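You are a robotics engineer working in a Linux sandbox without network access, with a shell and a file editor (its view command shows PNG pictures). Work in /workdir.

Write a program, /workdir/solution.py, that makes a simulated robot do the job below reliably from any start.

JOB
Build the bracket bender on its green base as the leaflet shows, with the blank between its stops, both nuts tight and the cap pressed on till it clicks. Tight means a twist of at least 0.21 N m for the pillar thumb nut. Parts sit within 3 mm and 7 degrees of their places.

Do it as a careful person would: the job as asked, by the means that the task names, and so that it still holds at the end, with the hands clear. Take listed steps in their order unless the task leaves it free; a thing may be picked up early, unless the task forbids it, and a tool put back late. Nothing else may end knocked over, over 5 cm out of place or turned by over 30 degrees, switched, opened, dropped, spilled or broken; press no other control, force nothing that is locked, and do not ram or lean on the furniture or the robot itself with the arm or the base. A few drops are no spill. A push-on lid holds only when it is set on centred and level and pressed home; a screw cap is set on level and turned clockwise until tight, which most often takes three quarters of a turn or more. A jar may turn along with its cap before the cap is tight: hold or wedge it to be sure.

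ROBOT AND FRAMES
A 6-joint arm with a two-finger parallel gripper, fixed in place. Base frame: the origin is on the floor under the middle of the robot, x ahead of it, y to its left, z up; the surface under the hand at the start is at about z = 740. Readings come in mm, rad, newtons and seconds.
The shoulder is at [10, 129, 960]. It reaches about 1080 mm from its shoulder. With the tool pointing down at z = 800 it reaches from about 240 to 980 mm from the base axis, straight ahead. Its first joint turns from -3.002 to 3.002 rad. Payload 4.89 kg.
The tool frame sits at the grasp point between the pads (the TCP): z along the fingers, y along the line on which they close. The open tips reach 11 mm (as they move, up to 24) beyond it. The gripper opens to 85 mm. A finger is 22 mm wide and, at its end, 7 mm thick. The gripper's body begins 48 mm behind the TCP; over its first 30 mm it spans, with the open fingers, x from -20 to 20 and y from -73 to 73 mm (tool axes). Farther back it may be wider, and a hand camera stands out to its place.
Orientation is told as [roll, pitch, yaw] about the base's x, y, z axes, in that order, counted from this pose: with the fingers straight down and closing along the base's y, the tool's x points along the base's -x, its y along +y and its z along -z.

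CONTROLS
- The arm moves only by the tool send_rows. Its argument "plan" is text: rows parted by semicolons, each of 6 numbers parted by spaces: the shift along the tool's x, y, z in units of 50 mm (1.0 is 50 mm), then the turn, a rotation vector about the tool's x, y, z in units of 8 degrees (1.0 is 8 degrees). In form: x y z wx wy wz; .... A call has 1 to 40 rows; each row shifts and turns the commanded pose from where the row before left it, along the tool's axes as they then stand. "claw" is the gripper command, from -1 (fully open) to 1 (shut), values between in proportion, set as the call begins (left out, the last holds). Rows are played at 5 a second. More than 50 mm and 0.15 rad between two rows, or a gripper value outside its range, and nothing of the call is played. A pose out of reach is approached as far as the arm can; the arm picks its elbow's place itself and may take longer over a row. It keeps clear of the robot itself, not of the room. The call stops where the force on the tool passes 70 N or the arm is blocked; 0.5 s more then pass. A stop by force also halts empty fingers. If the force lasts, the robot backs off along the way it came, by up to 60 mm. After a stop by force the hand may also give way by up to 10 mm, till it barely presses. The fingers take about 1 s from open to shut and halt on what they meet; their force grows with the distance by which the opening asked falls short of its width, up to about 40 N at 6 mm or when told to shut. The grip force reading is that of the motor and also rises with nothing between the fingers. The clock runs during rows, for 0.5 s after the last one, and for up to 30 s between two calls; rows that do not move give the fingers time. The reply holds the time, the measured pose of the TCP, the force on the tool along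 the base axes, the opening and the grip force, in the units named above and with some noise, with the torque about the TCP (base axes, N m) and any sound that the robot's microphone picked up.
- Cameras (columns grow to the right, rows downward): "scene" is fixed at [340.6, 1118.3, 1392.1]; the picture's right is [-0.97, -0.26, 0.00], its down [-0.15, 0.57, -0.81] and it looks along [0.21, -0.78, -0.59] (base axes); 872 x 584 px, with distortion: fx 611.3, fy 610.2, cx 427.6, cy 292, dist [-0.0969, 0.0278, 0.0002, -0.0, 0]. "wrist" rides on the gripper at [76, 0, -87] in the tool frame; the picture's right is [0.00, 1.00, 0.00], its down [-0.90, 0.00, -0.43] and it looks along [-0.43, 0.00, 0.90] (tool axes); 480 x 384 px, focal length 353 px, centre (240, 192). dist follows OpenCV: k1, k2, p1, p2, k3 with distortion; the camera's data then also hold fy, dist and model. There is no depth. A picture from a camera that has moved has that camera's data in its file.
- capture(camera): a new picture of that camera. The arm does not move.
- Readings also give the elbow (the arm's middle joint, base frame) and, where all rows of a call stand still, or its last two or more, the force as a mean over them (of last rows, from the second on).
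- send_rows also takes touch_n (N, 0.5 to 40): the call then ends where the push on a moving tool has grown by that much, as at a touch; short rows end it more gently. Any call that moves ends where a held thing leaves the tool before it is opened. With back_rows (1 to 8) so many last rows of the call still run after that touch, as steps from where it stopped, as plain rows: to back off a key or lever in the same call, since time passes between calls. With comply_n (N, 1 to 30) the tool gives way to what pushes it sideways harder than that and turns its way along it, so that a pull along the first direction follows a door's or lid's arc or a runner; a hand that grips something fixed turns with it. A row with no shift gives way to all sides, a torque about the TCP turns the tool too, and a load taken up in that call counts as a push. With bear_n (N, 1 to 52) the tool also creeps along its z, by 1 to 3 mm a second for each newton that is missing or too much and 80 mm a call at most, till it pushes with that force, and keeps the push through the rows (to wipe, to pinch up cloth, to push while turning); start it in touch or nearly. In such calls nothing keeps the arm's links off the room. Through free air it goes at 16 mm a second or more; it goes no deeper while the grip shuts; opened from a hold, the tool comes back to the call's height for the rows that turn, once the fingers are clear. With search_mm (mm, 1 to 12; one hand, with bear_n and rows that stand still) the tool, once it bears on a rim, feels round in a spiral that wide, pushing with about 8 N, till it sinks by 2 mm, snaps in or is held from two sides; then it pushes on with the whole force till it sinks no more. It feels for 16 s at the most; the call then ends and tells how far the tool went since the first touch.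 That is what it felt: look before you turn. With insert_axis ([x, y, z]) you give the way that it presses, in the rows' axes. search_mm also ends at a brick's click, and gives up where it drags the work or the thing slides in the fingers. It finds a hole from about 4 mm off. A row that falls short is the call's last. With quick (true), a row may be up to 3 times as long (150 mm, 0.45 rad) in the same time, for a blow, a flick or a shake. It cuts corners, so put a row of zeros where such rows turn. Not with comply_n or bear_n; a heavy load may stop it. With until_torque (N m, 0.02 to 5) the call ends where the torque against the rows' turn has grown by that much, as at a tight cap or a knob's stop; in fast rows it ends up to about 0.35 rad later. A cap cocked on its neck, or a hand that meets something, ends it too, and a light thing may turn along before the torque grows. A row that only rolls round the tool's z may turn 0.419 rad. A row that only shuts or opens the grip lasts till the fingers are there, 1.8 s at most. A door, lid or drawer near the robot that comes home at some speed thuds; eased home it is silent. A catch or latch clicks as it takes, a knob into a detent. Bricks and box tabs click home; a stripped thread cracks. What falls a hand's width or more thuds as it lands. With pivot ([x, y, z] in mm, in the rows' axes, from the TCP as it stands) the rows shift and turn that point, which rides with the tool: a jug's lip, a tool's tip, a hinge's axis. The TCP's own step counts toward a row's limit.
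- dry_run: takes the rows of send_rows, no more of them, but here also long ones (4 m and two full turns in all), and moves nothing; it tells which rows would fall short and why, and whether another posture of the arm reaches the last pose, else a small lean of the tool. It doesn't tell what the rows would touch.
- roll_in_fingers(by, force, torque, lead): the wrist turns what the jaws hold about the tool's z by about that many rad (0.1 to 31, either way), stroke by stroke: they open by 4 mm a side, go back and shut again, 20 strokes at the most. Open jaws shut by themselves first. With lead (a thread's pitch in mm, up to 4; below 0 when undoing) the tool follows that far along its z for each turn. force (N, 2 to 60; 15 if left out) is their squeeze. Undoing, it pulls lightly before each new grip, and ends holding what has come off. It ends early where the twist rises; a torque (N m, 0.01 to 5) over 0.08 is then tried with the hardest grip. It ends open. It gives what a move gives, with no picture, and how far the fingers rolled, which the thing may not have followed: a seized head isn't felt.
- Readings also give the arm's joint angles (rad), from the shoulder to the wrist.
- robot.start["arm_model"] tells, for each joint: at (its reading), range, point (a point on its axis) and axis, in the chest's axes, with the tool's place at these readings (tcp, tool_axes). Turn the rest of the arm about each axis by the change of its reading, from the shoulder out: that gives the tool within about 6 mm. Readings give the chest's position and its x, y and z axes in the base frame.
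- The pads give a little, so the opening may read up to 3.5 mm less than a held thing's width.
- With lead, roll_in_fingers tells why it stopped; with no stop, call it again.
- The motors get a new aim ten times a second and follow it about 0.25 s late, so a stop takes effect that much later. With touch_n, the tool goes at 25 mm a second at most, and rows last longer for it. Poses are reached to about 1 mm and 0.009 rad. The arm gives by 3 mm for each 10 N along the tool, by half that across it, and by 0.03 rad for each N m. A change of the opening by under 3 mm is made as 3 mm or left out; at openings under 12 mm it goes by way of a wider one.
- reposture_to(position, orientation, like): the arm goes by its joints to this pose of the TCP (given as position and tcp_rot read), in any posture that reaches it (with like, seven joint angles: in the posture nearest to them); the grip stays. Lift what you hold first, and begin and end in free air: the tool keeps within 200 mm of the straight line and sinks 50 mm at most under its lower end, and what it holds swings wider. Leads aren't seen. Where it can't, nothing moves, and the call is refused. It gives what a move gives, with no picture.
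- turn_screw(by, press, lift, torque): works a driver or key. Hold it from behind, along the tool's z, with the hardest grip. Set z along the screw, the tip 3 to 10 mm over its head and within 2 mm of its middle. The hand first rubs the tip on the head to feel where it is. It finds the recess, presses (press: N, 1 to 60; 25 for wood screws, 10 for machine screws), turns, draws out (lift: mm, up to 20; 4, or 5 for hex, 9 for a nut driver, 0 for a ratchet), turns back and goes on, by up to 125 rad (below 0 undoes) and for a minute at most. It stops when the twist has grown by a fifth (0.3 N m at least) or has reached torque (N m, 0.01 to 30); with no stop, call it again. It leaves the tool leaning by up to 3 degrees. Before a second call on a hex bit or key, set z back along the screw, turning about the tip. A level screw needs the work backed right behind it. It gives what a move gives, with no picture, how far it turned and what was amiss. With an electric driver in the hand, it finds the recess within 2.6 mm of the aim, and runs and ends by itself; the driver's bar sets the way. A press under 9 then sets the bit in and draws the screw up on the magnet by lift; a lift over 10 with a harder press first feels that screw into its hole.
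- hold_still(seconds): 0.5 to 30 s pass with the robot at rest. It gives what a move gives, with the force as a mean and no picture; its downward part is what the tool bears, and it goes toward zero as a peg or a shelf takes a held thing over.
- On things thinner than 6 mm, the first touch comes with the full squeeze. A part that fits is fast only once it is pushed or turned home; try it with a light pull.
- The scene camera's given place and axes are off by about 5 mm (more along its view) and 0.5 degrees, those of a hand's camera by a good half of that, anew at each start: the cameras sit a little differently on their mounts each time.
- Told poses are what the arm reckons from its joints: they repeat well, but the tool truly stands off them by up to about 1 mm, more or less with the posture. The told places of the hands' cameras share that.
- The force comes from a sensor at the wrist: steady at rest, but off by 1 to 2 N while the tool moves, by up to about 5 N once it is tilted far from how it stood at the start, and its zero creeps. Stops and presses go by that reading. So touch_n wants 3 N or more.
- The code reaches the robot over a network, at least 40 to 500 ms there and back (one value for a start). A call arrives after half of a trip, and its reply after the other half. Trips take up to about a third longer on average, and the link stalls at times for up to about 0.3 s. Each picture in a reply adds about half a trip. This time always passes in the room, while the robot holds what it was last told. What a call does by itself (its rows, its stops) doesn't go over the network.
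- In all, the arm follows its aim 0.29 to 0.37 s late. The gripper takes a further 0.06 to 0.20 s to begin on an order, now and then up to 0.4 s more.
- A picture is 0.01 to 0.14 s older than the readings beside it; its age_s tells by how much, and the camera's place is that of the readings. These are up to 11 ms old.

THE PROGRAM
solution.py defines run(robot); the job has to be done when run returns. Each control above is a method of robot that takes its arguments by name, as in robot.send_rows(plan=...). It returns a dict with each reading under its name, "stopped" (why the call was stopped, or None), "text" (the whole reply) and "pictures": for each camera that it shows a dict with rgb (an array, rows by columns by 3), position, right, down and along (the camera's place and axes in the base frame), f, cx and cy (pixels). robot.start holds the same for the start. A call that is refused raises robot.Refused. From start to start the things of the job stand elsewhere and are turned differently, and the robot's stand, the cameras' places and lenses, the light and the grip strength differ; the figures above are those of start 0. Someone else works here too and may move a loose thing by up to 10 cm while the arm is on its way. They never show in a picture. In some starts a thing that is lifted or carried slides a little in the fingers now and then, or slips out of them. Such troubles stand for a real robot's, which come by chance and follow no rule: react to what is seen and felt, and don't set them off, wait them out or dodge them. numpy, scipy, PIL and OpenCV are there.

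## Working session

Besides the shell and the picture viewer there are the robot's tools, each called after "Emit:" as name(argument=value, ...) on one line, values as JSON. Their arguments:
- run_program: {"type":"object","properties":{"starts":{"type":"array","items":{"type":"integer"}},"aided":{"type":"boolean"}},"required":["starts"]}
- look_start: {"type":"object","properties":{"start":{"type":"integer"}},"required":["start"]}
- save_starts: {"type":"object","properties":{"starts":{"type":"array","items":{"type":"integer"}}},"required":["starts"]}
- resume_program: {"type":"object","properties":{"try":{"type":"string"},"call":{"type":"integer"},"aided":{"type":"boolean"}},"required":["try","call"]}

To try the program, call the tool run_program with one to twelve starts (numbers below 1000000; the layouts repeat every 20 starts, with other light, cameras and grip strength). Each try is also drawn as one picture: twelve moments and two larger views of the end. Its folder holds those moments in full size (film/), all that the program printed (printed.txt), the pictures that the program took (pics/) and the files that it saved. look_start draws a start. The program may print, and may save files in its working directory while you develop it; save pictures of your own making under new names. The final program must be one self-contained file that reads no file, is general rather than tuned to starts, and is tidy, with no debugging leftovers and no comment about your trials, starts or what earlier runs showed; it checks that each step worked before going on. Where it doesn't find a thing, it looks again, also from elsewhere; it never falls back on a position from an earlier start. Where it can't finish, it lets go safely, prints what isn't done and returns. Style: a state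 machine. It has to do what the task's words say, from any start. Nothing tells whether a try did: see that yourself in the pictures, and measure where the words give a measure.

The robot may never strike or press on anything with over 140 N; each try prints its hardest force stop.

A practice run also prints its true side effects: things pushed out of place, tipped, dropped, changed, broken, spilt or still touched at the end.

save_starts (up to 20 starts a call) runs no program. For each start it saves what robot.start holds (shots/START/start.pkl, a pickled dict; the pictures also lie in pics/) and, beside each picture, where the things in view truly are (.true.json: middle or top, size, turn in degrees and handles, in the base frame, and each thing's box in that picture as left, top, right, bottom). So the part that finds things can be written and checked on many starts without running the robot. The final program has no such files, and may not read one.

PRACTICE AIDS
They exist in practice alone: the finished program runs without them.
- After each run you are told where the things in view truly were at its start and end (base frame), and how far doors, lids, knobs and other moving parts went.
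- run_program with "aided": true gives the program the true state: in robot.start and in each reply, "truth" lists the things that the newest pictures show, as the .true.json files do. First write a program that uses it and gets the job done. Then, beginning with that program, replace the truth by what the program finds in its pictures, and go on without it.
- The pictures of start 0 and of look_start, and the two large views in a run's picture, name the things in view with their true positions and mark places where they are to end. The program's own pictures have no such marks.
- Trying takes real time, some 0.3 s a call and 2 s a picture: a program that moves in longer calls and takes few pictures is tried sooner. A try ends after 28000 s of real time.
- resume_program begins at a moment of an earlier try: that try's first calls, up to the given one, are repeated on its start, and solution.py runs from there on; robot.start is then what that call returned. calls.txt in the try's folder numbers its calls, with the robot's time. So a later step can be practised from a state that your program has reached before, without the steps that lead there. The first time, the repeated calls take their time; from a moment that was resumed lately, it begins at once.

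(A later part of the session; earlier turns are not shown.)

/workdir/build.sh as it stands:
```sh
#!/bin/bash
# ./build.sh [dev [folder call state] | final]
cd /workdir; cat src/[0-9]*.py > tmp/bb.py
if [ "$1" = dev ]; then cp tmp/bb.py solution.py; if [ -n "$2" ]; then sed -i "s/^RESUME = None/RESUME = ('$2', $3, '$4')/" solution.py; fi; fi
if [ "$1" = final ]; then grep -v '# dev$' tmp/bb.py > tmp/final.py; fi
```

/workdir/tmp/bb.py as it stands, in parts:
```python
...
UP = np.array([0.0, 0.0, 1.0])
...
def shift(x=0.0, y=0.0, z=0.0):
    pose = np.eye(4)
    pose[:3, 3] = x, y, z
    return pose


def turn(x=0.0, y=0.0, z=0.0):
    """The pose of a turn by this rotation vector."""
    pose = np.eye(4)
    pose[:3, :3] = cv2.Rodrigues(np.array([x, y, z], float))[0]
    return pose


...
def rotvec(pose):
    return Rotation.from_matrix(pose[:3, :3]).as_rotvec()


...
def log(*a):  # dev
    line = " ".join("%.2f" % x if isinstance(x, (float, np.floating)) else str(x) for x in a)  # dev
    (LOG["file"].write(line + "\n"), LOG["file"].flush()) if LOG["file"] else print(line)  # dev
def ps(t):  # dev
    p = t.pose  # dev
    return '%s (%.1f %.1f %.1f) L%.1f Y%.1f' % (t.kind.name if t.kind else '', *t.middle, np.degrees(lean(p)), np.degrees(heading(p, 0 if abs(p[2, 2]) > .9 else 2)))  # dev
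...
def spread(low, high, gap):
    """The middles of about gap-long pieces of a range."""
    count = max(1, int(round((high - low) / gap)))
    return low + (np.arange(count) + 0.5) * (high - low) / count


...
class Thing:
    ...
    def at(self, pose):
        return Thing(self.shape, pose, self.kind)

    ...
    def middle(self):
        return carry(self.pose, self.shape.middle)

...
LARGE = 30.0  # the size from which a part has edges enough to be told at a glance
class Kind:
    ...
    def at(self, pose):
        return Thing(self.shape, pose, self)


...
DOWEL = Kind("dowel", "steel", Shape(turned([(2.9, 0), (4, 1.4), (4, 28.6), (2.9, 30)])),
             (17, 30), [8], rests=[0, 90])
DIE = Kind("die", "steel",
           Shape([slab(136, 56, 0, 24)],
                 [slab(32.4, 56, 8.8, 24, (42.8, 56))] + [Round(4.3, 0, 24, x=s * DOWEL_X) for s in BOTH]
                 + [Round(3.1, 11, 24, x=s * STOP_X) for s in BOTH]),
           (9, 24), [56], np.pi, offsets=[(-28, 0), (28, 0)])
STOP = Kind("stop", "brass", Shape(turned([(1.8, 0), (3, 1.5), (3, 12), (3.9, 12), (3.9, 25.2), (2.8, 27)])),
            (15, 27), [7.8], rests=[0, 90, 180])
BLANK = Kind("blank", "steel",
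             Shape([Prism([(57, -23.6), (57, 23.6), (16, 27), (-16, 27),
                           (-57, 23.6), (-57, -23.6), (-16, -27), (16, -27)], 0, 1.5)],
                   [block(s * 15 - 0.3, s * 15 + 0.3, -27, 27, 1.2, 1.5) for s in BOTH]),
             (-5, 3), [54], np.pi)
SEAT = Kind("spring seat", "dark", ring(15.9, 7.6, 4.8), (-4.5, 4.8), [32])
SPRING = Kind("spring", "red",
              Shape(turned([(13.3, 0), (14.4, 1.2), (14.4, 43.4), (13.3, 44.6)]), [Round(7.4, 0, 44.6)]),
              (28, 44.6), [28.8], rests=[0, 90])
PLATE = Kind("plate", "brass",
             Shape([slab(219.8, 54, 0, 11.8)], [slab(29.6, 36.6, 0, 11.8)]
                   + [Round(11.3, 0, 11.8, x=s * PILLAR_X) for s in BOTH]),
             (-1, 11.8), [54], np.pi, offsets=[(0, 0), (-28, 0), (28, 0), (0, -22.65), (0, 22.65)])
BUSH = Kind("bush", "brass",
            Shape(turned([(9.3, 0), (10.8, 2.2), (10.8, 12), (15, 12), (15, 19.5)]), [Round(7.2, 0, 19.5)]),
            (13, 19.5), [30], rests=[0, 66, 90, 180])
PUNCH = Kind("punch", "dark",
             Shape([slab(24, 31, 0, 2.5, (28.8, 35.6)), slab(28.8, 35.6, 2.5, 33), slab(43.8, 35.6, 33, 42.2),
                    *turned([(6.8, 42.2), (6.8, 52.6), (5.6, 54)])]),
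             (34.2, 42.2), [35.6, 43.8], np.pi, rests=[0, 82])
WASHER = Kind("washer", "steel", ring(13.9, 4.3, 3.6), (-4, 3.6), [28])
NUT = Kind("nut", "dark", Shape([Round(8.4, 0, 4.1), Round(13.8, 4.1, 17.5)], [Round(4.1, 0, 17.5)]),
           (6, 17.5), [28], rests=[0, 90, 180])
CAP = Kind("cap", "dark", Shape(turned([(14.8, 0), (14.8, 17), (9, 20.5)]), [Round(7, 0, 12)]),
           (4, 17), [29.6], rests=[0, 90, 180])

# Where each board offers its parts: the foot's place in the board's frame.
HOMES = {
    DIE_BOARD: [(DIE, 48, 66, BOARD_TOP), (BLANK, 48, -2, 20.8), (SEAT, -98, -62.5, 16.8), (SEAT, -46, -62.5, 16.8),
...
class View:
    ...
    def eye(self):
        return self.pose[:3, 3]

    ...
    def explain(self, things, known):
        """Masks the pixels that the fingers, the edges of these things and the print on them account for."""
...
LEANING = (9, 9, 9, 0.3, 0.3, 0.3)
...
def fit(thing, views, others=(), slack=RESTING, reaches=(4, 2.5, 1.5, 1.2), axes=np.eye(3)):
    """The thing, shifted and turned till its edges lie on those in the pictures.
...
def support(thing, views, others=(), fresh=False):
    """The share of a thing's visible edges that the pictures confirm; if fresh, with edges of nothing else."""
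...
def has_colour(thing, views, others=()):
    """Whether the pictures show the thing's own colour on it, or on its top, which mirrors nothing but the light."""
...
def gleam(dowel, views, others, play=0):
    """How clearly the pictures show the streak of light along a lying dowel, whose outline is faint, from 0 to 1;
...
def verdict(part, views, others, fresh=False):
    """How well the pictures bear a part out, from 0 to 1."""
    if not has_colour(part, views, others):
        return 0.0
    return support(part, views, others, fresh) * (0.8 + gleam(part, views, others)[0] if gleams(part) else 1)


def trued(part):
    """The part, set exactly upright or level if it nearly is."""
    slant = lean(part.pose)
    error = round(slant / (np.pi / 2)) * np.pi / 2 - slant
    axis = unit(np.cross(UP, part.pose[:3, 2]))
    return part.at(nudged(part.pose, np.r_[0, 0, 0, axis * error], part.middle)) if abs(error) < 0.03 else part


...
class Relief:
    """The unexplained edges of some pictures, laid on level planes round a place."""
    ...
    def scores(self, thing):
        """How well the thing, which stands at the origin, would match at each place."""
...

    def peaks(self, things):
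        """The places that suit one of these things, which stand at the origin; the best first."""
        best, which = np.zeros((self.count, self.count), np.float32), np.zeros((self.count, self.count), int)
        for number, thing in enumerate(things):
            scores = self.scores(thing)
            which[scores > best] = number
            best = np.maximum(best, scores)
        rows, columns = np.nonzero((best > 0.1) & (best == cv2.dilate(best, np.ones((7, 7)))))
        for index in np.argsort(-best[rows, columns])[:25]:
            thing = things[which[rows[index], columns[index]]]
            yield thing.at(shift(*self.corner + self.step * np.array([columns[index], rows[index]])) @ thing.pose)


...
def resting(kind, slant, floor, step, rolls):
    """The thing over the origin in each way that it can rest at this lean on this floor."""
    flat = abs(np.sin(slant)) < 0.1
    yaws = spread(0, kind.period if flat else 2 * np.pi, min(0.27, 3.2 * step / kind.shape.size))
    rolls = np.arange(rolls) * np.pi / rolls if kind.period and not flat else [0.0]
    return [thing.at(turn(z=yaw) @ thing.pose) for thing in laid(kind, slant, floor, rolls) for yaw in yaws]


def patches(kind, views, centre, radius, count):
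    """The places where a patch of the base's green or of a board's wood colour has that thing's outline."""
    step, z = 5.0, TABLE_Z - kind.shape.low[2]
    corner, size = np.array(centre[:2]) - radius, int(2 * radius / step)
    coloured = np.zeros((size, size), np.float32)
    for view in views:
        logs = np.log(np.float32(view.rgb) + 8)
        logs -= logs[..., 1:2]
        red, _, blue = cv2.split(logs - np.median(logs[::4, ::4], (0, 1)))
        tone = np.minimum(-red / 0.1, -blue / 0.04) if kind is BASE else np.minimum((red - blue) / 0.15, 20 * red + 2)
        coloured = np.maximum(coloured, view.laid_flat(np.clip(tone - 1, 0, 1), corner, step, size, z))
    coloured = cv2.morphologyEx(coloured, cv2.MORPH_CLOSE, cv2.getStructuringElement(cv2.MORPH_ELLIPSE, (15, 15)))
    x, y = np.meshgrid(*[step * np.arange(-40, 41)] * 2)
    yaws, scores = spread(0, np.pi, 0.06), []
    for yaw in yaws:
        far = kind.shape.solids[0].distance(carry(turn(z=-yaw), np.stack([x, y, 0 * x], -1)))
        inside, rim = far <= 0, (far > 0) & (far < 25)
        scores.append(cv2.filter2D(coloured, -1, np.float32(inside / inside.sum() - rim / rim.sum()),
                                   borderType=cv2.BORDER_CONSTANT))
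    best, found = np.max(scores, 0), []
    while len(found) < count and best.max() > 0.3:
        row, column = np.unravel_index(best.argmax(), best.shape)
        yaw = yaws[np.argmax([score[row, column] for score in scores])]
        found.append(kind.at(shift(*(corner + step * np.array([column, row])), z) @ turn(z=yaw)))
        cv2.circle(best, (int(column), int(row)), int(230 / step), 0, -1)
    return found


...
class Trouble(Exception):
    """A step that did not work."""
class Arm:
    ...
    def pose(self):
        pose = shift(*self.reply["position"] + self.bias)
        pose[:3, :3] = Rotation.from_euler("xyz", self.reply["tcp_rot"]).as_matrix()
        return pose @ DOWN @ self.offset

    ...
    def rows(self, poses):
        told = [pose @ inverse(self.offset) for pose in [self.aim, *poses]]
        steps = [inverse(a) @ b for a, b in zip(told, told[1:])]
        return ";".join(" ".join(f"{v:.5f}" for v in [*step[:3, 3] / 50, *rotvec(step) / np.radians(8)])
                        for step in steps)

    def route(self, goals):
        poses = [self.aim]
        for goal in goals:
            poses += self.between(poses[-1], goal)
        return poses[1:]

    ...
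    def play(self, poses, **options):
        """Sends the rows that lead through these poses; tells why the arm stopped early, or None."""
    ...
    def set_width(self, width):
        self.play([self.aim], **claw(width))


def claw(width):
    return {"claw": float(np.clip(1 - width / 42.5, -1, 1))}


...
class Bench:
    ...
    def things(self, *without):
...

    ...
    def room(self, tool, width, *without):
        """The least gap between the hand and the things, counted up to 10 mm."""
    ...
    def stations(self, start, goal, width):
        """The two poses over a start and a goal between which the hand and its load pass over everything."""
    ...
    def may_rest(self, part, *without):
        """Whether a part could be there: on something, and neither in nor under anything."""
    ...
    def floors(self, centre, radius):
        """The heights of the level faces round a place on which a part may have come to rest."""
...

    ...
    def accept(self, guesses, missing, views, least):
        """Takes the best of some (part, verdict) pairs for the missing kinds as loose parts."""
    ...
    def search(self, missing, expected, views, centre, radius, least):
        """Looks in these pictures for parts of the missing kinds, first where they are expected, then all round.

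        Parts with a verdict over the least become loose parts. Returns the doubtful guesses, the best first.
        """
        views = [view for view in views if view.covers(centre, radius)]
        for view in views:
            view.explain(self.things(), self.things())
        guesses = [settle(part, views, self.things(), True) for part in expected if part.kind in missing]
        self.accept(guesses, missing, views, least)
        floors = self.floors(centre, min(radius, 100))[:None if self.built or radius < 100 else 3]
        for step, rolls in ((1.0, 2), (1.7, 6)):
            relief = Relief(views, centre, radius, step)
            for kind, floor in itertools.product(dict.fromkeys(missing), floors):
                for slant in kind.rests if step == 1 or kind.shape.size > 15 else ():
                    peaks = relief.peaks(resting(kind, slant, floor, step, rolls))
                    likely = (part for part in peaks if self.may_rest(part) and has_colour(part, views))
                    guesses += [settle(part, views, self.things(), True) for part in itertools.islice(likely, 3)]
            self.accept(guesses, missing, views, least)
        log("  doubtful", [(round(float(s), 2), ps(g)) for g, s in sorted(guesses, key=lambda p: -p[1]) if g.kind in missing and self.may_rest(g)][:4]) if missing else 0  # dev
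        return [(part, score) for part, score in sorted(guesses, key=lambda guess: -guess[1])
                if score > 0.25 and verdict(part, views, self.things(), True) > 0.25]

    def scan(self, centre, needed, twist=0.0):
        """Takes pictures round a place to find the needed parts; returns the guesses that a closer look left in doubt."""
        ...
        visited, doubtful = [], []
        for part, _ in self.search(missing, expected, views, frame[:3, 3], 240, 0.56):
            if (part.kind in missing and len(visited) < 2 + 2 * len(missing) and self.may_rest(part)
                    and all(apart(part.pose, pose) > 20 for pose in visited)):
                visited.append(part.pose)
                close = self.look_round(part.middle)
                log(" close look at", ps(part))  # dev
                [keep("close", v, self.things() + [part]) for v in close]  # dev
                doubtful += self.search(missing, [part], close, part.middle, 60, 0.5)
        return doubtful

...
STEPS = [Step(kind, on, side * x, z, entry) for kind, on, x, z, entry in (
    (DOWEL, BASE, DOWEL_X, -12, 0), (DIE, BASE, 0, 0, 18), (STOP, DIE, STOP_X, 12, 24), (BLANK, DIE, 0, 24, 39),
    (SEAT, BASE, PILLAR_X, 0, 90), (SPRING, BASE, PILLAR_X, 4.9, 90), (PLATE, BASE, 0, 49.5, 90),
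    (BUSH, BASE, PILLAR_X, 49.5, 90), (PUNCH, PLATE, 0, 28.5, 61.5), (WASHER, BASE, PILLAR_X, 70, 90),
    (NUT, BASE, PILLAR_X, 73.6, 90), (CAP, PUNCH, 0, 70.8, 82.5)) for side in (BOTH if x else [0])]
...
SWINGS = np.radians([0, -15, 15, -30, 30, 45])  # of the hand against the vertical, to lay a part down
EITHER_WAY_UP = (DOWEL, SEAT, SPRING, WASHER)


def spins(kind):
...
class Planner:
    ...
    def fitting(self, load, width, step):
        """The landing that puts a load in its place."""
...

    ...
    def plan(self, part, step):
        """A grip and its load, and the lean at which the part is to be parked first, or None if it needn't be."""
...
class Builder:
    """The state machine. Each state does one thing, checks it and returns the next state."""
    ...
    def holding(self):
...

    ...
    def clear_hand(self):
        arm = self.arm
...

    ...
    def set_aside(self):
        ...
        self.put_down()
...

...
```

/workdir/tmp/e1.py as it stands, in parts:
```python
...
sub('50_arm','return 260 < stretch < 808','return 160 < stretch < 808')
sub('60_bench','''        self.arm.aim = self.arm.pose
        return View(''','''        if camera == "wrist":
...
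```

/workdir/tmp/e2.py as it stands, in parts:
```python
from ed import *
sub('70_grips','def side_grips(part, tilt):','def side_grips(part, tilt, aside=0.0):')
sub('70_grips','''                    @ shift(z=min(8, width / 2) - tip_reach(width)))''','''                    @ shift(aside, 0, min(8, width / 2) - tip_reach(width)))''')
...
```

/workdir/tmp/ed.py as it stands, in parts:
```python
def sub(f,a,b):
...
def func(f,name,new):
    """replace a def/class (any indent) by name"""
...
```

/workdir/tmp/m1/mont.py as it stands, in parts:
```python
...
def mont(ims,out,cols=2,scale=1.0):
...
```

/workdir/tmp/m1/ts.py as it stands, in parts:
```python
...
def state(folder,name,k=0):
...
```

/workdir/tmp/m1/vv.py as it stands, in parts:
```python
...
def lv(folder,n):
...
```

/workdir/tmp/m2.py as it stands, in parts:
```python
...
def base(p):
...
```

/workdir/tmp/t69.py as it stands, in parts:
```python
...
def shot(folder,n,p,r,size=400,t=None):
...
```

```bash
cd /workdir/tmp; python - <<'E'
from ed import *
sub('70_grips','EITHER_WAY_UP = (DOWEL, SEAT, SPRING, WASHER)\n','')
sub('20_kit','''
# Where each board offers''','''EITHER_WAY_UP = (DOWEL, SEAT, SPRING, WASHER)

# Where each board offers''')
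sub('40_find','''def patches(kind,''','''def tumbled(kind, views, centre, others):
    """Guesses at a part that leans in any way near a point, each with the verdict on it."""
    size = kind.shape.size
    step, flat = np.interp(size, (15, 40, 110), (1.0, 1.7, 2.5)), kind in (DIE, BLANK, PLATE)
    slants = (0.2, 0.4) if flat else spread(0.15, np.pi / 2 if kind in EITHER_WAY_UP else 3.0, 0.35)
    ways = [thing for slant in slants for thing in resting(kind, slant, 0, 1.5 * step, 4)]
    relief = Relief(views, centre, 25 + size, step)
    for z in centre[2] + 4.5 * step * np.arange(-2, 3):
        peaks = relief.peaks([thing.at(shift(z=z - thing.middle[2]) @ thing.pose) for thing in ways])
        for part in itertools.islice((part for part in peaks if has_colour(part, views, others)), 2):
            part = fit(part, views, others, LEANING, (5, 4, 3, 2, 1.5, 1.2))
            yield trued(part), verdict(part, views, others, True)


def patches(kind,''')
sub('60_bench','''        return [(part, score) for part, score in sorted(guesses, key=lambda guess: -guess[1])
                if score > 0.25 and verdict(part, views, self.things(), True) > 0.25]
''','''        return [(part, score) for part, score in sorted(guesses, key=lambda guess: -guess[1])
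                if score > 0.15 and verdict(part, views, self.things(), True) > (0.18 if part.shape.size > LARGE else 0.25)]
''')
sub('60_bench','''                doubtful += self.search(missing, [part], close, part.middle, 60, 0.5)
''','''                doubtful += self.search(missing, [part], close, part.middle, 40 + part.shape.size, 0.5)
                if part.kind in missing and self.may_rest(part):
                    leaning = list(tumbled(part.kind, close, part.middle, self.things()))
                    log("  tumbled", [(round(float(s), 2), ps(g)) for g, s in sorted(leaning, key=lambda p: -p[1]) if self.may_rest(g)][:3])  # dev
                    self.accept(leaning, missing, close, 0.54)
                    doubtful += [(guess, score - 0.04) for guess, score in leaning]
''')
sub('60_bench','''        floors = self.floors(centre, min(radius, 100))[:None if self.built or radius < 100 else 3]
''','''        floors = self.floors(centre, min(radius, 100))[:None if self.built or len(views) < 3 else 3]
''')
E
cat > ../src/90_harness.py <<'E'


# ---- practice harness: lets go of parts in transit to exercise the recovery
RNG, DROPPED = [], set()
CHANCE = {DOWEL: .5, DIE: .7, STOP: .5, BLANK: .3, SEAT: .15, SPRING: .5, PLATE: .8, BUSH: .5, PUNCH: .8, WASHER: .15, NUT: .5, CAP: .7}
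SKIP = {DIE: (DIE, STOP, BLANK), SEAT: (SEAT, SPRING, PLATE, BUSH, PUNCH, CAP), SPRING: (SPRING, PLATE, BUSH, PUNCH, CAP), PLATE: (PLATE, BUSH, PUNCH, CAP), PUNCH: (PUNCH, CAP), WASHER: (WASHER, NUT)}
_bring, _give_up, _hunt, _audit = Builder.bring, Builder.give_up, Builder.hunt, Builder.audit
def bring(self):
    bench, arm, step = self.bench, self.arm, self.step
    if not RNG: RNG.append(np.random.default_rng(int(abs(bench.boards[0].pose).sum() * 1000)))
    rng = RNG[0]
    if step not in DROPPED:
        DROPPED.add(step)
        landing = self.planner.fitting(bench.load, self.grip.width, step)
        if landing and rng.uniform() < CHANCE[step.kind]:
            goal = shift(z=step.entry - step.z + 15) @ landing[0]
            poses = arm.route([*bench.stations(arm.aim, goal, arm.width), goal])
            k = int(rng.integers(1, max(2, len(poses) - 2)))
            a = rng.uniform(0, 6.28); tilt = turn(*np.array([np.cos(a), np.sin(a), 0]) * rng.uniform(0, .1 if step.kind.shape.size > 45 else .35) * (rng.uniform() < .5))
            if min(bench.room(p @ tilt, 85) for p in poses[k - 1:k + 3]) < 9 or poses[k - 1][2, 3] < bench.table + 130: tilt = np.eye(4)
            rest = [p @ tilt for p in poses[k:min(k + 4, len(poses) - 1)]] or [poses[k - 1]]
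            if not arm.play(arm.route(poses[:k - 1] + [poses[k - 1] @ tilt])):
                log("FORCED", step.kind.name, k, len(poses), arm.pose[:3, 3], np.degrees(rotvec(tilt)))
                arm.play(arm.route(rest), **claw(min(85, arm.width + 16))); arm.play([arm.aim] * 2, **claw(min(85, self.grip.width + 16))); arm.set_width(0)
            raise Trouble("test drop")
    return _bring(self)
def hunt(self):
    return self.give_up if self.hunts >= 7 else _hunt(self)
def audit(self):
    if len(self.bench.built) + len(self.todo) == len(STEPS): return _audit(self)
    self.suspect = None
    return self.choose
def give_up(self):
    if not self.todo or not self.ready: return _give_up(self)
    step = self.step
    log("SKIPPED", step.kind.name); print("SKIPPED", step.kind.name)
    try:
        if self.holding(): self.set_aside()
        self.clear_hand()
    except Trouble: pass
    self.bench.load = None
    self.todo = [s for s in self.todo[1:] if s.kind not in SKIP.get(step.kind, ())]
    self.part, self.taken, self.troubles, self.hunts, self.suspect = None, False, 0, 0, None
    return self.choose
Builder.bring, Builder.give_up, Builder.hunt, Builder.audit = bring, give_up, hunt, audit
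E
cd ..; ./build.sh dev; python tmp/lint.py; cd tmp; cat > t76.py <<'E'
from ts import *
f='020_start67'; b=state(f,'hunt',2); be=b.bench
S=list(range(81,87))+[67,68]*9
be.look=lambda *a:lv(f,S.pop(0))
t0=time.time(); print(be.scan(be.base.middle,[PUNCH])[:1],time.time()-t0)
t=be.loose[-1]; print(ps(t)); b.planner.plan(t,b.step)
for k in (DOWEL,BUSH,PLATE,DIE):
    t0=time.time(); V=[lv(f,67),lv(f,68)]; r=list(tumbled(k,V,be.base.middle,be.things())); print(k.name,time.time()-t0,[round(float(s),2) for g,s in r])
E
python t76.py | cut -c1-250
```

```text
  doubtful [(0.24, 'punch (594.1 93.4 845.5) L0.0 Y90.1'), (0.23, 'punch (600.1 93.3 845.4) L0.0 Y89.8'), (0.22, 'punch (594.8 93.1 845.8) L0.0 Y90.4'), (0.2, 'punch (567.3 90.0 839.8) L82.0 Y-90.5')]
 close look at punch (594.1 93.4 845.5) L0.0 Y90.1
  doubtful [(0.23, 'punch (613.9 65.8 808.9) L82.1 Y4.8'), (0.23, 'punch (606.4 79.0 809.5) L0.0 Y2.1'), (0.22, 'punch (597.7 72.8 845.8) L0.0 Y89.9'), (0.21, 'punch (605.4 97.6 809.0) L0.0 Y176.7')]
  tumbled [(0.31, 'punch (600.0 82.2 831.0) L99.8 Y-91.7'), (0.27, 'punch (598.7 84.8 844.1) L38.1 Y93.4'), (0.21, 'punch (593.1 69.2 838.5) L139.2 Y-95.6')]
 close look at punch (567.3 90.0 839.8) L82.0 Y-90.5
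  doubtful [(0.22, 'punch (606.7 98.3 808.8) L0.0 Y177.0'), (0.22, 'punch (614.2 65.7 808.9) L82.1 Y4.2'), (0.22, 'punch (612.9 95.0 808.1) L82.0 Y5.2'), (0.22, 'punch (606.7 79.4 809.1) L0.0 Y2.5')]
  tumbled [(0.31, 'punch (598.9 81.8 833.6) L101.2 Y-91.9'), (0.27, 'punch (607.0 68.9 833.3) L143.4 Y41.3'), (0.24, 'punch (601.1 78.4 827.0) L78.8 Y79.3')]
 close look at punch (596.0 71.0 840.0) L82.0 Y79.0
  doubtful [(0.23, 'punch (612.5 63.7 808.0) L82.0 Y-5.5'), (0.23, 'punch (612.7 96.2 808.6) L82.0 Y4.7'), (0.21, 'punch (606.4 79.4 809.1) L0.0 Y2.1'), (0.21, 'punch (613.6 95.7 803.5) L81.9 Y4.1')]
  tumbled [(0.3, 'punch (599.6 83.1 826.8) L99.4 Y-92.0'), (0.29, 'punch (601.2 78.1 825.7) L121.1 Y-92.2'), (0.22, 'punch (598.1 96.3 846.7) L19.7 Y-72.2')]
 close look at punch (564.1 -22.9 778.6) L82.0 Y-86.7
  doubtful [(0.11, 'punch (540.3 20.7 783.4) L82.0 Y5.2'), (0.11, 'punch (552.2 14.1 808.5) L82.1 Y4.4'), (0.11, 'punch (569.0 29.5 808.5) L0.0 Y90.0'), (0.11, 'punch (541.8 3.9 783.4) L82.0 Y12.9')]
  tumbled [(0.15, 'punch (554.2 -1.5 778.9) L119.3 Y-90.3'), (0.12, 'punch (554.0 4.2 787.1) L121.6 Y-92.0'), (0.11, 'punch (554.3 12.3 792.3) L162.6 Y-1.3')]
[(<bb.Thing object at 0x7f5a77b978f0>, np.float64(0.2297357069987202))] 93.3740336894989
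cap (525.1 -117.8 759.9) lean 0.0 yaw 0.1
  plan cap (525.1 -117.8 759.9) L0.0 Y0.1 slant 0.00 open 43.60 room 12.00 lean 0.00 0.00 short 0.00 load [ 0.     0.    27.675]
dowel 0.8884625434875488 [0.26, 0.35, 0.27, 0.36, 0.31, 0.27, 0.32, 0.29, 0.29, 0.3]
bush 2.400580406188965 [0.0, 0.47, 0.0, 0.0, 0.47, 0.12, 0.13]
plate 5.411349773406982 [0.18, 0.09, 0.11, 0.09, 0.22, 0.25, 0.3, 0.24, 0.27, 0.27]
die 4.474170446395874 [0.04, 0.03, 0.12, 0.11, 0.2, 0.21, 0.16, 0.22, 0.0, 0.21]
```

```bash
cd /workdir/tmp; python - <<'E'
from ed import *
func('40_find','tumbled','''
def tumbled(kind, views, centre, others):
    """Guesses at a part that leans in any way near a point, each with the verdict on it."""
    size, flat = kind.shape.size, kind in (DIE, BLANK, PLATE)
    step = np.interp(size, (15, 40, 110), (1.0, 1.7, 2.5))
    relief = Relief(views, centre, 25 + size, step)

    def best(things, z):
        peaks = relief.peaks([thing.at(shift(*z * UP - thing.middle) @ thing.pose) for thing in things])
        coloured = (part for part in peaks if has_colour(part, views, others))
        fitted = (fit(part, views, others, LEANING, (4, 3, 2, 1.5, 1.2)) for part in itertools.islice(coloured, 2))
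        return [(trued(part), verdict(part, views, others, True)) for part in fitted]

    slants = (0.2, 0.4) if flat else spread(0.15, np.pi / 2 if kind in EITHER_WAY_UP else 3.0, 0.35)
    ways = [thing for slant in slants for thing in resting(kind, slant, 0, 1.5 * step, 4)]
    guesses = [guess for k in range(-3, 3) for guess in best(ways, centre[2] + 4.5 * step * k)]
    turns = np.array(list(itertools.product((-1, 0, 1), repeat=3))) * min(0.17, 7 / size)
    for part, _ in sorted(guesses, key=lambda guess: -guess[1])[:4]:
        ways = [part.at(turn(*angles) @ part.pose) for angles in turns]
        guesses += [guess for k in range(-3, 4) for guess in best(ways, part.middle[2] + 2 * step * k)]
    return guesses
''')
sub('60_bench','leaning = list(tumbled(part.kind, close, part.middle, self.things()))','leaning = tumbled(part.kind, close, part.middle, self.things())')
sub('60_bench','[(guess, score - 0.04) for guess, score in leaning]','[(guess, score - 0.1 * (guess.shape.size < LARGE)) for guess, score in leaning]')
E
../build.sh; python t76.py | grep -v doubtful | cut -c1-200
```

```text
 close look at punch (594.1 93.4 845.5) L0.0 Y90.1
  tumbled [(0.34, 'punch (598.7 83.9 835.1) L48.1 Y85.7'), (0.33, 'punch (600.7 80.3 833.0) L51.3 Y-89.7'), (0.32, 'punch (600.9 80.2 830.4) L48.7 Y-90.8')]
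 close look at punch (567.3 90.0 839.8) L82.0 Y-90.5
  tumbled [(0.33, 'punch (601.1 80.1 829.6) L47.7 Y-90.3'), (0.32, 'punch (600.7 79.8 826.6) L141.9 Y71.9'), (0.31, 'punch (598.8 81.7 833.7) L101.3 Y-92.2')]
 close look at punch (596.0 71.0 840.0) L82.0 Y79.0
  tumbled [(0.33, 'punch (601.1 80.7 817.6) L119.8 Y-91.7'), (0.31, 'punch (600.3 78.2 825.7) L121.8 Y-91.2'), (0.31, 'punch (603.9 81.1 816.1) L72.1 Y89.6')]
 close look at punch (564.1 -22.9 778.6) L82.0 Y-86.7
  tumbled [(0.15, 'punch (551.3 -3.0 772.6) L85.7 Y-83.2'), (0.14, 'punch (554.0 -1.4 779.0) L119.2 Y-90.3'), (0.14, 'punch (552.5 12.5 792.4) L161.9 Y-3.2')]
[(<bb.Thing object at 0x7ff0885ab8f0>, np.float64(0.2297357069987202))] 113.70905327796936
cap (525.1 -117.8 759.9) lean 0.0 yaw 0.1
  plan cap (525.1 -117.8 759.9) L0.0 Y0.1 slant 0.00 open 43.60 room 12.00 lean 0.00 0.00 short 0.00 load [ 0.     0.    27.675]
dowel 3.532148599624634 [0.36, 0.45, 0.32, 0.33, 0.28, 0.34, 0.32, 0.27, 0.32, 0.29, 0.29, 0.28, 0.35, 0.4, 0.34, 0.42, 0.35, 0.41, 0.34, 0.41, 0.33, 0.4, 0.33, 0.42, 0.31, 0.4, 0.43, 0.43, 0.47, 0.49
bush 6.911597013473511 [0.21, 0.0, 0.44, 0.0, 0.0, 0.43, 0.12, 0.12, 0.06, 0.06, 0.0, 0.36, 0.08, 0.06, 0.03, 0.01, 0.08, 0.22, 0.17, 0.22, 0.15, 0.0, 0.0, 0.12, 0.01, 0.02, 0.08, 0.11, 0.11, 0.16, 0.
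plate 10.485897779464722 [0.03, 0.18, 0.09, 0.12, 0.08, 0.2, 0.25, 0.3, 0.22, 0.27, 0.25, 0.16, 0.23, 0.24, 0.19, 0.28, 0.23, 0.31, 0.18, 0.23, 0.15, 0.25, 0.17, 0.19, 0.25, 0.22, 0.13, 0.3, 0.14, 0.2
die 9.598955154418945 [0.08, 0.04, 0.04, 0.02, 0.12, 0.11, 0.18, 0.18, 0.16, 0.19, 0.0, 0.21, 0.19, 0.19, 0.16, 0.15, 0.17, 0.23, 0.17, 0.23, 0.0, 0.26, 0.22, 0.25, 0.25, 0.17, 0.15, 0.17, 0.23, 0.15,
```

```bash
cd /workdir/tmp; cat > t77.py <<'E'
from ts import *
from t69 import shot
f='020_start67'; b=state(f,'hunt',2); be=b.bench; V=[lv(f,k) for k in (67,68)]
for v in V: v.explain(be.things(),be.things())
print([x for x in V[0].d['truth'] if 'forming' in x['name']] if isinstance(V[0].d['truth'],list) else V[0].d['truth'].keys())
G=[]
for roll in np.arange(4)*np.pi/4:
  for sl in (.7,.77,.85):
    t=PUNCH.at(turn(z=np.pi/2)@turn(y=sl)@turn(z=roll)); t=t.at(shift(*(np.array([600.5,83.1,834.8])-t.middle))@t.pose); g=fit(t,V,be.things(),LEANING,(4,3,2,1.5,1.2)); G.append((verdict(g,V,be.things(),True),support(g,V,be.things()),roll,g))
G.sort(key=lambda p:-p[0])
for g in G[:5]: print('%.2f %.2f %.2f'%g[:3],ps(g[3]))
g=G[0][3]
mont([shot(f,n,g.middle,50,450,t) for n in (67,68) for t in (None,g)],'/workdir/tmp/a.png',4)
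E
python t77.py
```

```text
[{'name': 'forming punch', 'centre': [601.0, 84.0, 834.0], 'size': [44.0, 36.0, 54.0], 'yaw': -90.0, 'tilt': 50, 'foot_top_z': [799.0, 868.0]}]
0.53 0.60 0.00 punch (600.6 83.5 833.6) lean 50.2 yaw 89.7
0.45 0.49 0.00 punch (600.5 83.2 834.9) lean 43.9 yaw 90.8
0.39 0.43 0.00 punch (600.5 83.2 834.8) lean 41.9 yaw 90.5
0.30 0.32 1.57 punch (600.3 83.2 834.7) lean 47.8 yaw 89.0
0.28 0.32 1.57 punch (600.1 82.9 835.4) lean 44.8 yaw 89.7
```

```bash
cd /workdir/tmp; cat > t78.py <<'E'
from ts import *
f='020_start67'; b=state(f,'hunt',2); be=b.bench; V=[lv(f,k) for k in (67,68)]; O=be.things()
for v in V: v.explain(O,O)
kind=PUNCH; step=1.7; centre=np.array([594,93,845.5]); relief=Relief(V,centre,64,step)
ways=[t for s in spread(.15,3,.3) for t in resting(kind,s,0,1.5*step,4)]
t0=time.time(); C=[]
for z in centre[2]+4*step*np.arange(-3,3):
    for t in ways:
        t=t.at(shift(z=z-t.middle[2])@t.pose); S=relief.scores(t); r,c=np.unravel_index(S.argmax(),S.shape)
        C.append((S.max(),t.at(shift(*relief.corner+step*np.array([c,r]))@t.pose)))
C.sort(key=lambda p:-p[0]); print(len(C),time.time()-t0)
t0=time.time(); G=[]
for k,(s,t) in enumerate(C[:300]):
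    g=fit(t,V,O,LEANING,(7,5,4,3,2,1.5,1.2)); G.append((verdict(g,V,O,True),k,s,g))
print(time.time()-t0)
for g in sorted(G,key=lambda p:-p[0])[:8]: print('%.2f %d %.2f'%g[:3],ps(g[3]))
print([('%.2f'%s,ps(t)) for s,t in C[:5]])
E
python t78.py
```

```text
6240 10.525786876678467
15.295480966567993
0.58 0 0.33 punch (600.8 83.9 833.0) lean 49.7 yaw 90.1
0.38 1 0.33 punch (599.9 83.7 835.9) lean 47.6 yaw 90.9
0.35 2 0.30 punch (602.2 86.4 827.8) lean 49.0 yaw 90.0
0.34 27 0.25 punch (600.4 78.8 826.2) lean 118.1 yaw -90.2
0.33 31 0.24 punch (600.0 81.6 838.5) lean 63.0 yaw 88.4
0.33 70 0.23 punch (600.7 81.3 832.7) lean 47.9 yaw -90.3
0.33 7 0.28 punch (600.6 84.7 822.9) lean 130.8 yaw 90.3
0.33 98 0.23 punch (605.1 86.9 824.8) lean 62.9 yaw 89.3
[('0.33', 'punch (601.4 83.4 831.9) lean 49.4 yaw 90.0'), ('0.33', 'punch (598.0 83.4 838.7) lean 49.4 yaw 90.0'), ('0.30', 'punch (603.1 86.8 825.1) lean 49.4 yaw 90.0'), ('0.30', 'punch (598.0 86.8 845.5) lean 49.4 yaw 90.0'), ('0.30', 'punch (599.7 78.3 825.1) lean 82.1 yaw -90.0')]
```

```bash
cd /workdir/tmp; python - <<'E'
from ed import *
func('40_find','tumbled','''
def tumbled(kind, views, centre, others):
    """Guesses at a part that leans in any way near a point, each with the verdict on it."""
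    size, flat = kind.shape.size, kind in (DIE, BLANK, PLATE)
    step = np.interp(size, (15, 40, 110), (1.0, 1.7, 2.5))
    relief = Relief(views, centre, 25 + size, step)

    def ranked(things, rises):
        found = (relief.best(thing.at(shift(*(centre[2] + rise * step) * UP - thing.middle) @ thing.pose))
                 for thing in things for rise in rises)
        return [part for part, _ in sorted(found, key=lambda guess: -guess[1])]

    slants = spread(0.1, 0.5 if flat else np.pi / 2 if kind in EITHER_WAY_UP else 3.05, min(0.3, 4.5 * step / size))
    ways = ranked([thing for slant in slants for thing in resting(kind, slant, 0, 1.3 * step, 4)], (-9, -2, 5))
    coloured = (part for part in ranked(ways[:20], range(-14, 10, 2))[:80] if has_colour(part, views, others))
    fitted = (fit(part, views, others, LEANING, (7, 5, 4, 3, 2, 1.5, 1.2)) for part in itertools.islice(coloured, 25))
    return [(trued(part), verdict(part, views, others, True)) for part in fitted]
''')
sub('40_find','''    def peaks(self, things):''','''    def moved(self, thing, row, column):
        return thing.at(shift(*self.corner + self.step * np.array([column, row])) @ thing.pose)

    def best(self, thing):
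        """The thing, which stands at the origin, at the place that suits it best, and its score there."""
        scores = self.scores(thing)
        return self.moved(thing, *divmod(scores.argmax(), self.count)), scores.max()

    def peaks(self, things):''')
sub('40_find','''            thing = things[which[rows[index], columns[index]]]
            yield thing.at(shift(*self.corner + self.step * np.array([columns[index], rows[index]])) @ thing.pose)
''','''            yield self.moved(things[which[rows[index], columns[index]]], rows[index], columns[index])
''')
E
../build.sh; python t76.py | grep -v doubtful | cut -c1-200
```

```text
 close look at punch (594.1 93.4 845.5) L0.0 Y90.1
  tumbled [(0.58, 'punch (600.8 84.1 833.1) L49.4 Y90.2'), (0.58, 'punch (600.8 84.1 833.1) L49.4 Y90.2'), (0.58, 'punch (600.8 83.9 833.0) L49.7 Y90.1')]
  polish punch (600.8 84.1 833.1) L49.4 Y90.2 0.63 -> punch (600.8 84.0 833.0) L49.5 Y90.2 0.64
  found punch (600.8 84.1 833.1) L49.4 Y90.2 0.58
[(<bb.Thing object at 0x7fc1993de930>, np.float64(0.2297357069987202))] 47.572054386138916
punch (600.8 84.1 833.1) lean 49.4 yaw 90.2
  plan punch (600.8 84.1 833.1) L49.4 Y90.2 slant 0.00 open 49.60 room 12.00 lean 24.37 25.00 short 0.00 load [11.791  0.    40.738]
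dowel 1.575047254562378 [0.37, 0.43, 0.43, 0.43, 0.37, 0.43, 0.43, 0.43, 0.34, 0.42, 0.42, 0.42, 0.36, 0.42, 0.42, 0.42, 0.42, 0.42, 0.39, 0.39, 0.39, 0.36, 0.42, 0.26, 0.26]
bush 2.0005128383636475 []
plate 7.546141147613525 [0.25, 0.11, 0.2, 0.14, 0.22, 0.28, 0.28, 0.27, 0.27, 0.17, 0.09, 0.2, 0.22, 0.2, 0.24, 0.16, 0.23, 0.23, 0.22, 0.27, 0.27, 0.22, 0.15, 0.16, 0.29]
die 6.098548412322998 [0.05, 0.05, 0.18, 0.18, 0.0, 0.0, 0.01, 0.08, 0.13, 0.11, 0.05, 0.05, 0.05, 0.05, 0.0, 0.0, 0.0, 0.06, 0.06, 0.0, 0.02, 0.07, 0.0, 0.0, 0.03]
```

```bash
cd /workdir; ./build.sh dev; python tmp/lint.py; python -c "import solution"
```

```text
(no output)
```

Emit:
run_program(starts=[200,214,216,201,206,204,212,207,209,203,210,218], aided=true)

```text
start 200: the program ran to its end; ended at 2386 s after 941 calls; force stops 0; side effects: none; picture: runs/021_start200/film.png
truly, at the start (base frame, mm): bender base middle [600.0, 325.0, 794.0], turned -90.0 degrees; channel die middle [677.0, 559.0, 761.0], turned -85.0 degrees; scribed bracket blank middle [609.0, 553.0, 762.0], turned -85.0 degrees; punch plate middle [672.0, 50.0, 763.0], turned -90.0 degrees; forming punch middle [586.0, 173.0, 776.0], turned 83.0 degrees; steel dowel middle [552.0, 552.0, 764.0], turned -123.0 degrees; blank stop middle [538.0, 519.0, 763.0], turned -85.0 degrees; spring seat middle [537.0, 694.0, 759.0], turned -85.0 degrees; urethane spring middle [615.0, 720.0, 771.0], turned 69.0 degrees; guide bush middle [541.0, 88.0, 759.0], turned -72.0 degrees; pillar washer middle [526.0, 8.0, 759.0], turned -90.0 degrees; steel dowel middle [595.0, 460.0, 744.0], turned 173.0 degrees; blank stop middle [536.0, 450.0, 744.0], turned 93.0 degrees; spring seat middle [542.0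, 642.0, 759.0], turned -85.0 degrees; urethane spring middle [688.0, 689.0, 771.0], turned 42.0 degrees; guide bush middle [598.0, 64.0, 759.0], turned -90.0 degrees
truly, at the end (base frame, mm): bender base middle [600.0, 325.0, 794.0], turned -90.0 degrees; channel die middle [600.0, 325.0, 770.0], turned -90.0 degrees; scribed bracket blank middle [600.0, 325.0, 783.0], turned -90.0 degrees; punch plate middle [600.0, 325.0, 814.0], turned 90.0 degrees; forming punch middle [600.0, 324.0, 815.0], turned 90.0 degrees; guide bush middle [600.0, 235.0, 818.0], turned -59.0 degrees; pillar washer middle [600.0, 415.0, 830.0], turned -44.0 degrees; guide bush middle [600.0, 415.0, 818.0], turned -47.0 degrees; pillar washer middle [600.0, 235.0, 830.0], turned 13.0 degrees; striking cap middle [600.0, 324.0, 841.0], turned 15.0 degrees; pillar thumb nut middle [600.0, 415.0, 840.0], turned -113.0 degrees; pillar thumb nut middle [600.0, 235.0, 840.0], turned -96.0 degrees; bender leaflet middle [860.0, 314.0, 873.0], turned -91.0 degrees; die parts board middle [607.0, 601.0, 752.0], turned -85.0 degrees; punch parts board middle [600.0, 50.0, 752.0], turned -90.0 degrees
bring: test drop
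study: the dowel is not where it was
aim: the blank is not where it was
bring: test drop
bring: test drop
bring: test drop
bring: test drop
take: the fingers did not shut on the washer
recover: the arm did not arrive (stopped in row 2: the held thing left the tool)
bring: test drop
bring: test drop
The bender is built: both nuts are tight and the cap has clicked.

start 214: the program ran to its end; ended at 2358 s after 861 calls; force stops 0; side effects: none; picture: runs/021_start214/film.png
truly, at the start (base frame, mm): bender base middle [650.0, 325.0, 794.0], turned -90.0 degrees; channel die middle [716.0, 552.0, 761.0], turned -90.0 degrees; scribed bracket blank middle [648.0, 552.0, 762.0], turned -90.0 degrees; punch plate middle [722.0, 50.0, 763.0], turned -90.0 degrees; forming punch middle [648.0, 135.0, 776.0], turned -90.0 degrees; steel dowel middle [648.0, 638.0, 764.0], turned 68.0 degrees; blank stop middle [574.0, 524.0, 763.0], turned -90.0 degrees; spring seat middle [588.0, 698.0, 759.0], turned -90.0 degrees; urethane spring middle [658.0, 685.0, 771.0], turned -90.0 degrees; guide bush middle [576.0, 64.0, 759.0], turned -90.0 degrees; pillar washer middle [576.0, 8.0, 759.0], turned -90.0 degrees; steel dowel middle [562.0, 456.0, 744.0], turned 173.0 degrees; blank stop middle [574.0, 494.0, 763.0], turned -90.0 degrees; spring seat middle [588.0, 646.0, 759.0], turned -90.0 degrees; urethane spring middle [685.0, 753.0, 755.0], turned -171.0 degrees; guide bush middle [648.0, 64.0, 759.0], turned -90.0 degrees
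truly, at the end (base frame, mm): bender base middle [650.0, 325.0, 794.0], turned -90.0 degrees; channel die middle [650.0, 324.0, 770.0], turned -90.0 degrees; scribed bracket blank middle [648.0, 325.0, 783.0], turned -91.0 degrees; punch plate middle [650.0, 324.0, 814.0], turned 90.0 degrees; forming punch middle [650.0, 324.0, 815.0], turned -90.0 degrees; urethane spring middle [650.0, 235.0, 785.0], turned -38.0 degrees; guide bush middle [650.0, 415.0, 818.0], turned -54.0 degrees; pillar washer middle [650.0, 414.0, 830.0], turned -46.0 degrees; spring seat middle [650.0, 235.0, 760.0], turned -64.0 degrees; guide bush middle [650.0, 235.0, 818.0], turned -70.0 degrees; pillar washer middle [650.0, 235.0, 830.0], turned -60.0 degrees; striking cap middle [650.0, 324.0, 841.0], turned -141.0 degrees; pillar thumb nut middle [650.0, 235.0, 840.0], turned -126.0 degrees; pillar thumb nut middle [650.0, 415.0, 840.0], turned -89.0 degrees; bender leaflet middle [881.0, 348.0, 873.0], turned -90.0 degrees; die parts board middle [650.0, 600.0, 752.0], turned -90.0 degrees
bring: test drop
bring: test drop
bring: test drop
bring: test drop
bring: test drop
bring: test drop
bring: test drop
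bring: test drop
bring: test drop
The bender is built: both nuts are tight and the cap has clicked.

start 216: the program ran to its end; ended at 4041 s after 1493 calls; force stops 0; side effects: bd nut1 was dropped, not set down; bd bush1 was dropped, not set down; bd die was dropped, not set down; bd plate was dropped, not set down; picture: runs/021_start216/film.png
truly, at the start (base frame, mm): bender base middle [600.0, 375.0, 794.0], turned -90.0 degrees; channel die middle [666.0, 602.0, 761.0], turned -90.0 degrees; scribed bracket blank middle [598.0, 602.0, 762.0], turned -90.0 degrees; punch plate middle [672.0, 100.0, 763.0], turned -90.0 degrees; forming punch middle [598.0, 185.0, 776.0], turned -90.0 degrees; steel dowel middle [561.0, 518.0, 755.0], turned -85.0 degrees; blank stop middle [524.0, 574.0, 763.0], turned -90.0 degrees; spring seat middle [538.0, 748.0, 759.0], turned -90.0 degrees; urethane spring middle [689.0, 816.0, 754.0], turned 179.0 degrees; guide bush middle [467.0, 4.0, 753.0], turned -32.0 degrees; pillar washer middle [526.0, 58.0, 759.0], turned -90.0 degrees; steel dowel middle [618.0, 676.0, 764.0], turned 175.0 degrees; blank stop middle [553.0, 534.0, 753.0], turned -170.0 degrees; spring seat middle [538.0, 696.0, 759.0], turned -90.0 degrees; urethane spring middle [660.0, 705.0, 771.0], turned 119.0 degrees; guide bush middle [598.0, 114.0, 759.0], turned -90.0 degrees
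truly, at the end (base frame, mm): bender base middle [600.0, 375.0, 794.0], turned -90.0 degrees; channel die middle [600.0, 375.0, 770.0], turned -90.0 degrees; scribed bracket blank middle [911.0, 723.0, 741.0], turned -76.0 degrees; punch plate middle [600.0, 374.0, 814.0], turned 90.0 degrees; forming punch middle [600.0, 374.0, 815.0], turned -90.0 degrees; spring seat middle [600.0, 465.0, 760.0], turned 150.0 degrees; guide bush middle [600.0, 465.0, 818.0], turned -25.0 degrees; pillar washer middle [600.0, 464.0, 830.0], turned -56.0 degrees; steel dowel middle [624.0, 674.0, 753.0], turned 154.0 degrees; spring seat middle [600.0, 285.0, 760.0], turned -63.0 degrees; guide bush middle [600.0, 285.0, 818.0], turned -174.0 degrees; pillar washer middle [600.0, 285.0, 830.0], turned -61.0 degrees; striking cap middle [600.0, 374.0, 841.0], turned -88.0 degrees; pillar thumb nut middle [600.0, 285.0, 840.0], turned -114.0 degrees; pillar thumb nut middle [600.0, 465.0, 840.0], turned -170.0 degrees; bender leaflet middle [869.0, 393.0, 873.0], turned -90.0 degrees
bring: test drop
choose: there is no room to grip the dowel
choose: there is no room to grip the dowel
choose: there is no room to grip the dowel
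choose: there is no room to grip the dowel
choose: there is no room to grip the dowel
choose: there is no room to grip the dowel
choose: there is no room to grip the dowel
choose: there is no room to grip the dowel
choose: there is no room to grip the dowel
choose: there is no room to grip the dowel
choose: there is no room to grip the dowel
choose: there is no room to grip the dowel
choose: there is no room to grip the dowel
SKIPPED dowel
bring: test drop
bring: test drop
aim: the blank is not where it was
SKIPPED blank
bring: test drop
bring: test drop
bring: test drop
bring: test drop
bring: the arm did not arrive (stopped in row 7: the held thing left the tool)
bring: test drop
bring: test drop
The bender is built: both nuts are tight and the cap has clicked.

start 201: the program ran to its end; ended at 2638 s after 886 calls; force stops 0; side effects: none; picture: runs/021_start201/film.png
truly, at the start (base frame, mm): bender base middle [650.0, -175.0, 794.0], turned -90.0 degrees; channel die middle [742.0, 51.0, 761.0], turned -91.0 degrees; scribed bracket blank middle [674.0, 53.0, 762.0], turned -91.0 degrees; punch plate middle [722.0, -441.0, 763.0], turned -91.0 degrees; forming punch middle [650.0, -354.0, 776.0], turned -91.0 degrees; steel dowel middle [714.0, 221.0, 764.0], turned 148.0 degrees; blank stop middle [599.0, 26.0, 763.0], turned -91.0 degrees; spring seat middle [618.0, 200.0, 759.0], turned -91.0 degrees; urethane spring middle [687.0, 185.0, 771.0], turned -91.0 degrees; guide bush middle [517.0, -567.0, 752.0], turned -45.0 degrees; pillar washer middle [576.0, -480.0, 759.0], turned -91.0 degrees; steel dowel middle [619.0, 81.0, 764.0], turned -117.0 degrees; blank stop middle [598.0, -4.0, 763.0], turned -91.0 degrees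; spring seat middle [616.0, 148.0, 759.0], turned -91.0 degrees; urethane spring middle [772.0, 198.0, 771.0], turned -148.0 degrees; guide bush middle [649.0, -425.0, 759.0], turned -91.0 degrees
truly, at the end (base frame, mm): bender base middle [650.0, -175.0, 794.0], turned -90.0 degrees; channel die middle [651.0, -175.0, 770.0], turned 90.0 degrees; punch plate middle [650.0, -175.0, 814.0], turned -90.0 degrees; forming punch middle [650.0, -175.0, 815.0], turned -90.0 degrees; guide bush middle [650.0, -85.0, 818.0], turned -91.0 degrees; pillar washer middle [650.0, -85.0, 830.0], turned -61.0 degrees; guide bush middle [650.0, -265.0, 818.0], turned -78.0 degrees; pillar washer middle [650.0, -265.0, 830.0], turned -79.0 degrees; striking cap middle [650.0, -175.0, 842.0], turned -49.0 degrees; pillar thumb nut middle [650.0, -85.0, 840.0], turned -112.0 degrees; pillar thumb nut middle [650.0, -265.0, 840.0], turned -142.0 degrees; bender leaflet middle [910.0, -175.0, 873.0], turned -90.0 degrees; die parts board middle [677.0, 100.0, 752.0], turned -91.0 degrees; punch parts board middle [650.0, -439.0, 752.0], turned -91.0 degrees
bring: test drop
bring: test drop
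bring: test drop
bring: test drop
bring: test drop
audit: the blank is no longer in its place
choose: there is no room to grip the blank
choose: there is no room to grip the blank
choose: there is no room to grip the blank
choose: there is no room to grip the blank
choose: there is no room to grip the blank
choose: there is no room to grip the blank
choose: there is no room to grip the blank
choose: there is no room to grip the blank
choose: there is no room to grip the blank
choose: there is no room to grip the blank
choose: there is no room to grip the blank
choose: there is no room to grip the blank
choose: there is no room to grip the blank
SKIPPED blank
try_nut: the nut is not tight yet
recover: row 1 steps farther than a row can; nothing moved
The bender is built: both nuts are tight and the cap has clicked.

start 206: the program ran to its end; ended at 4080 s after 1034 calls; force stops 0; side effects: bd nut1 was dropped, not set down; bd punch was dropped, not set down; bd plate was dropped, not set down; bd nut0 was dropped, not set down; picture: runs/021_start206/film.png
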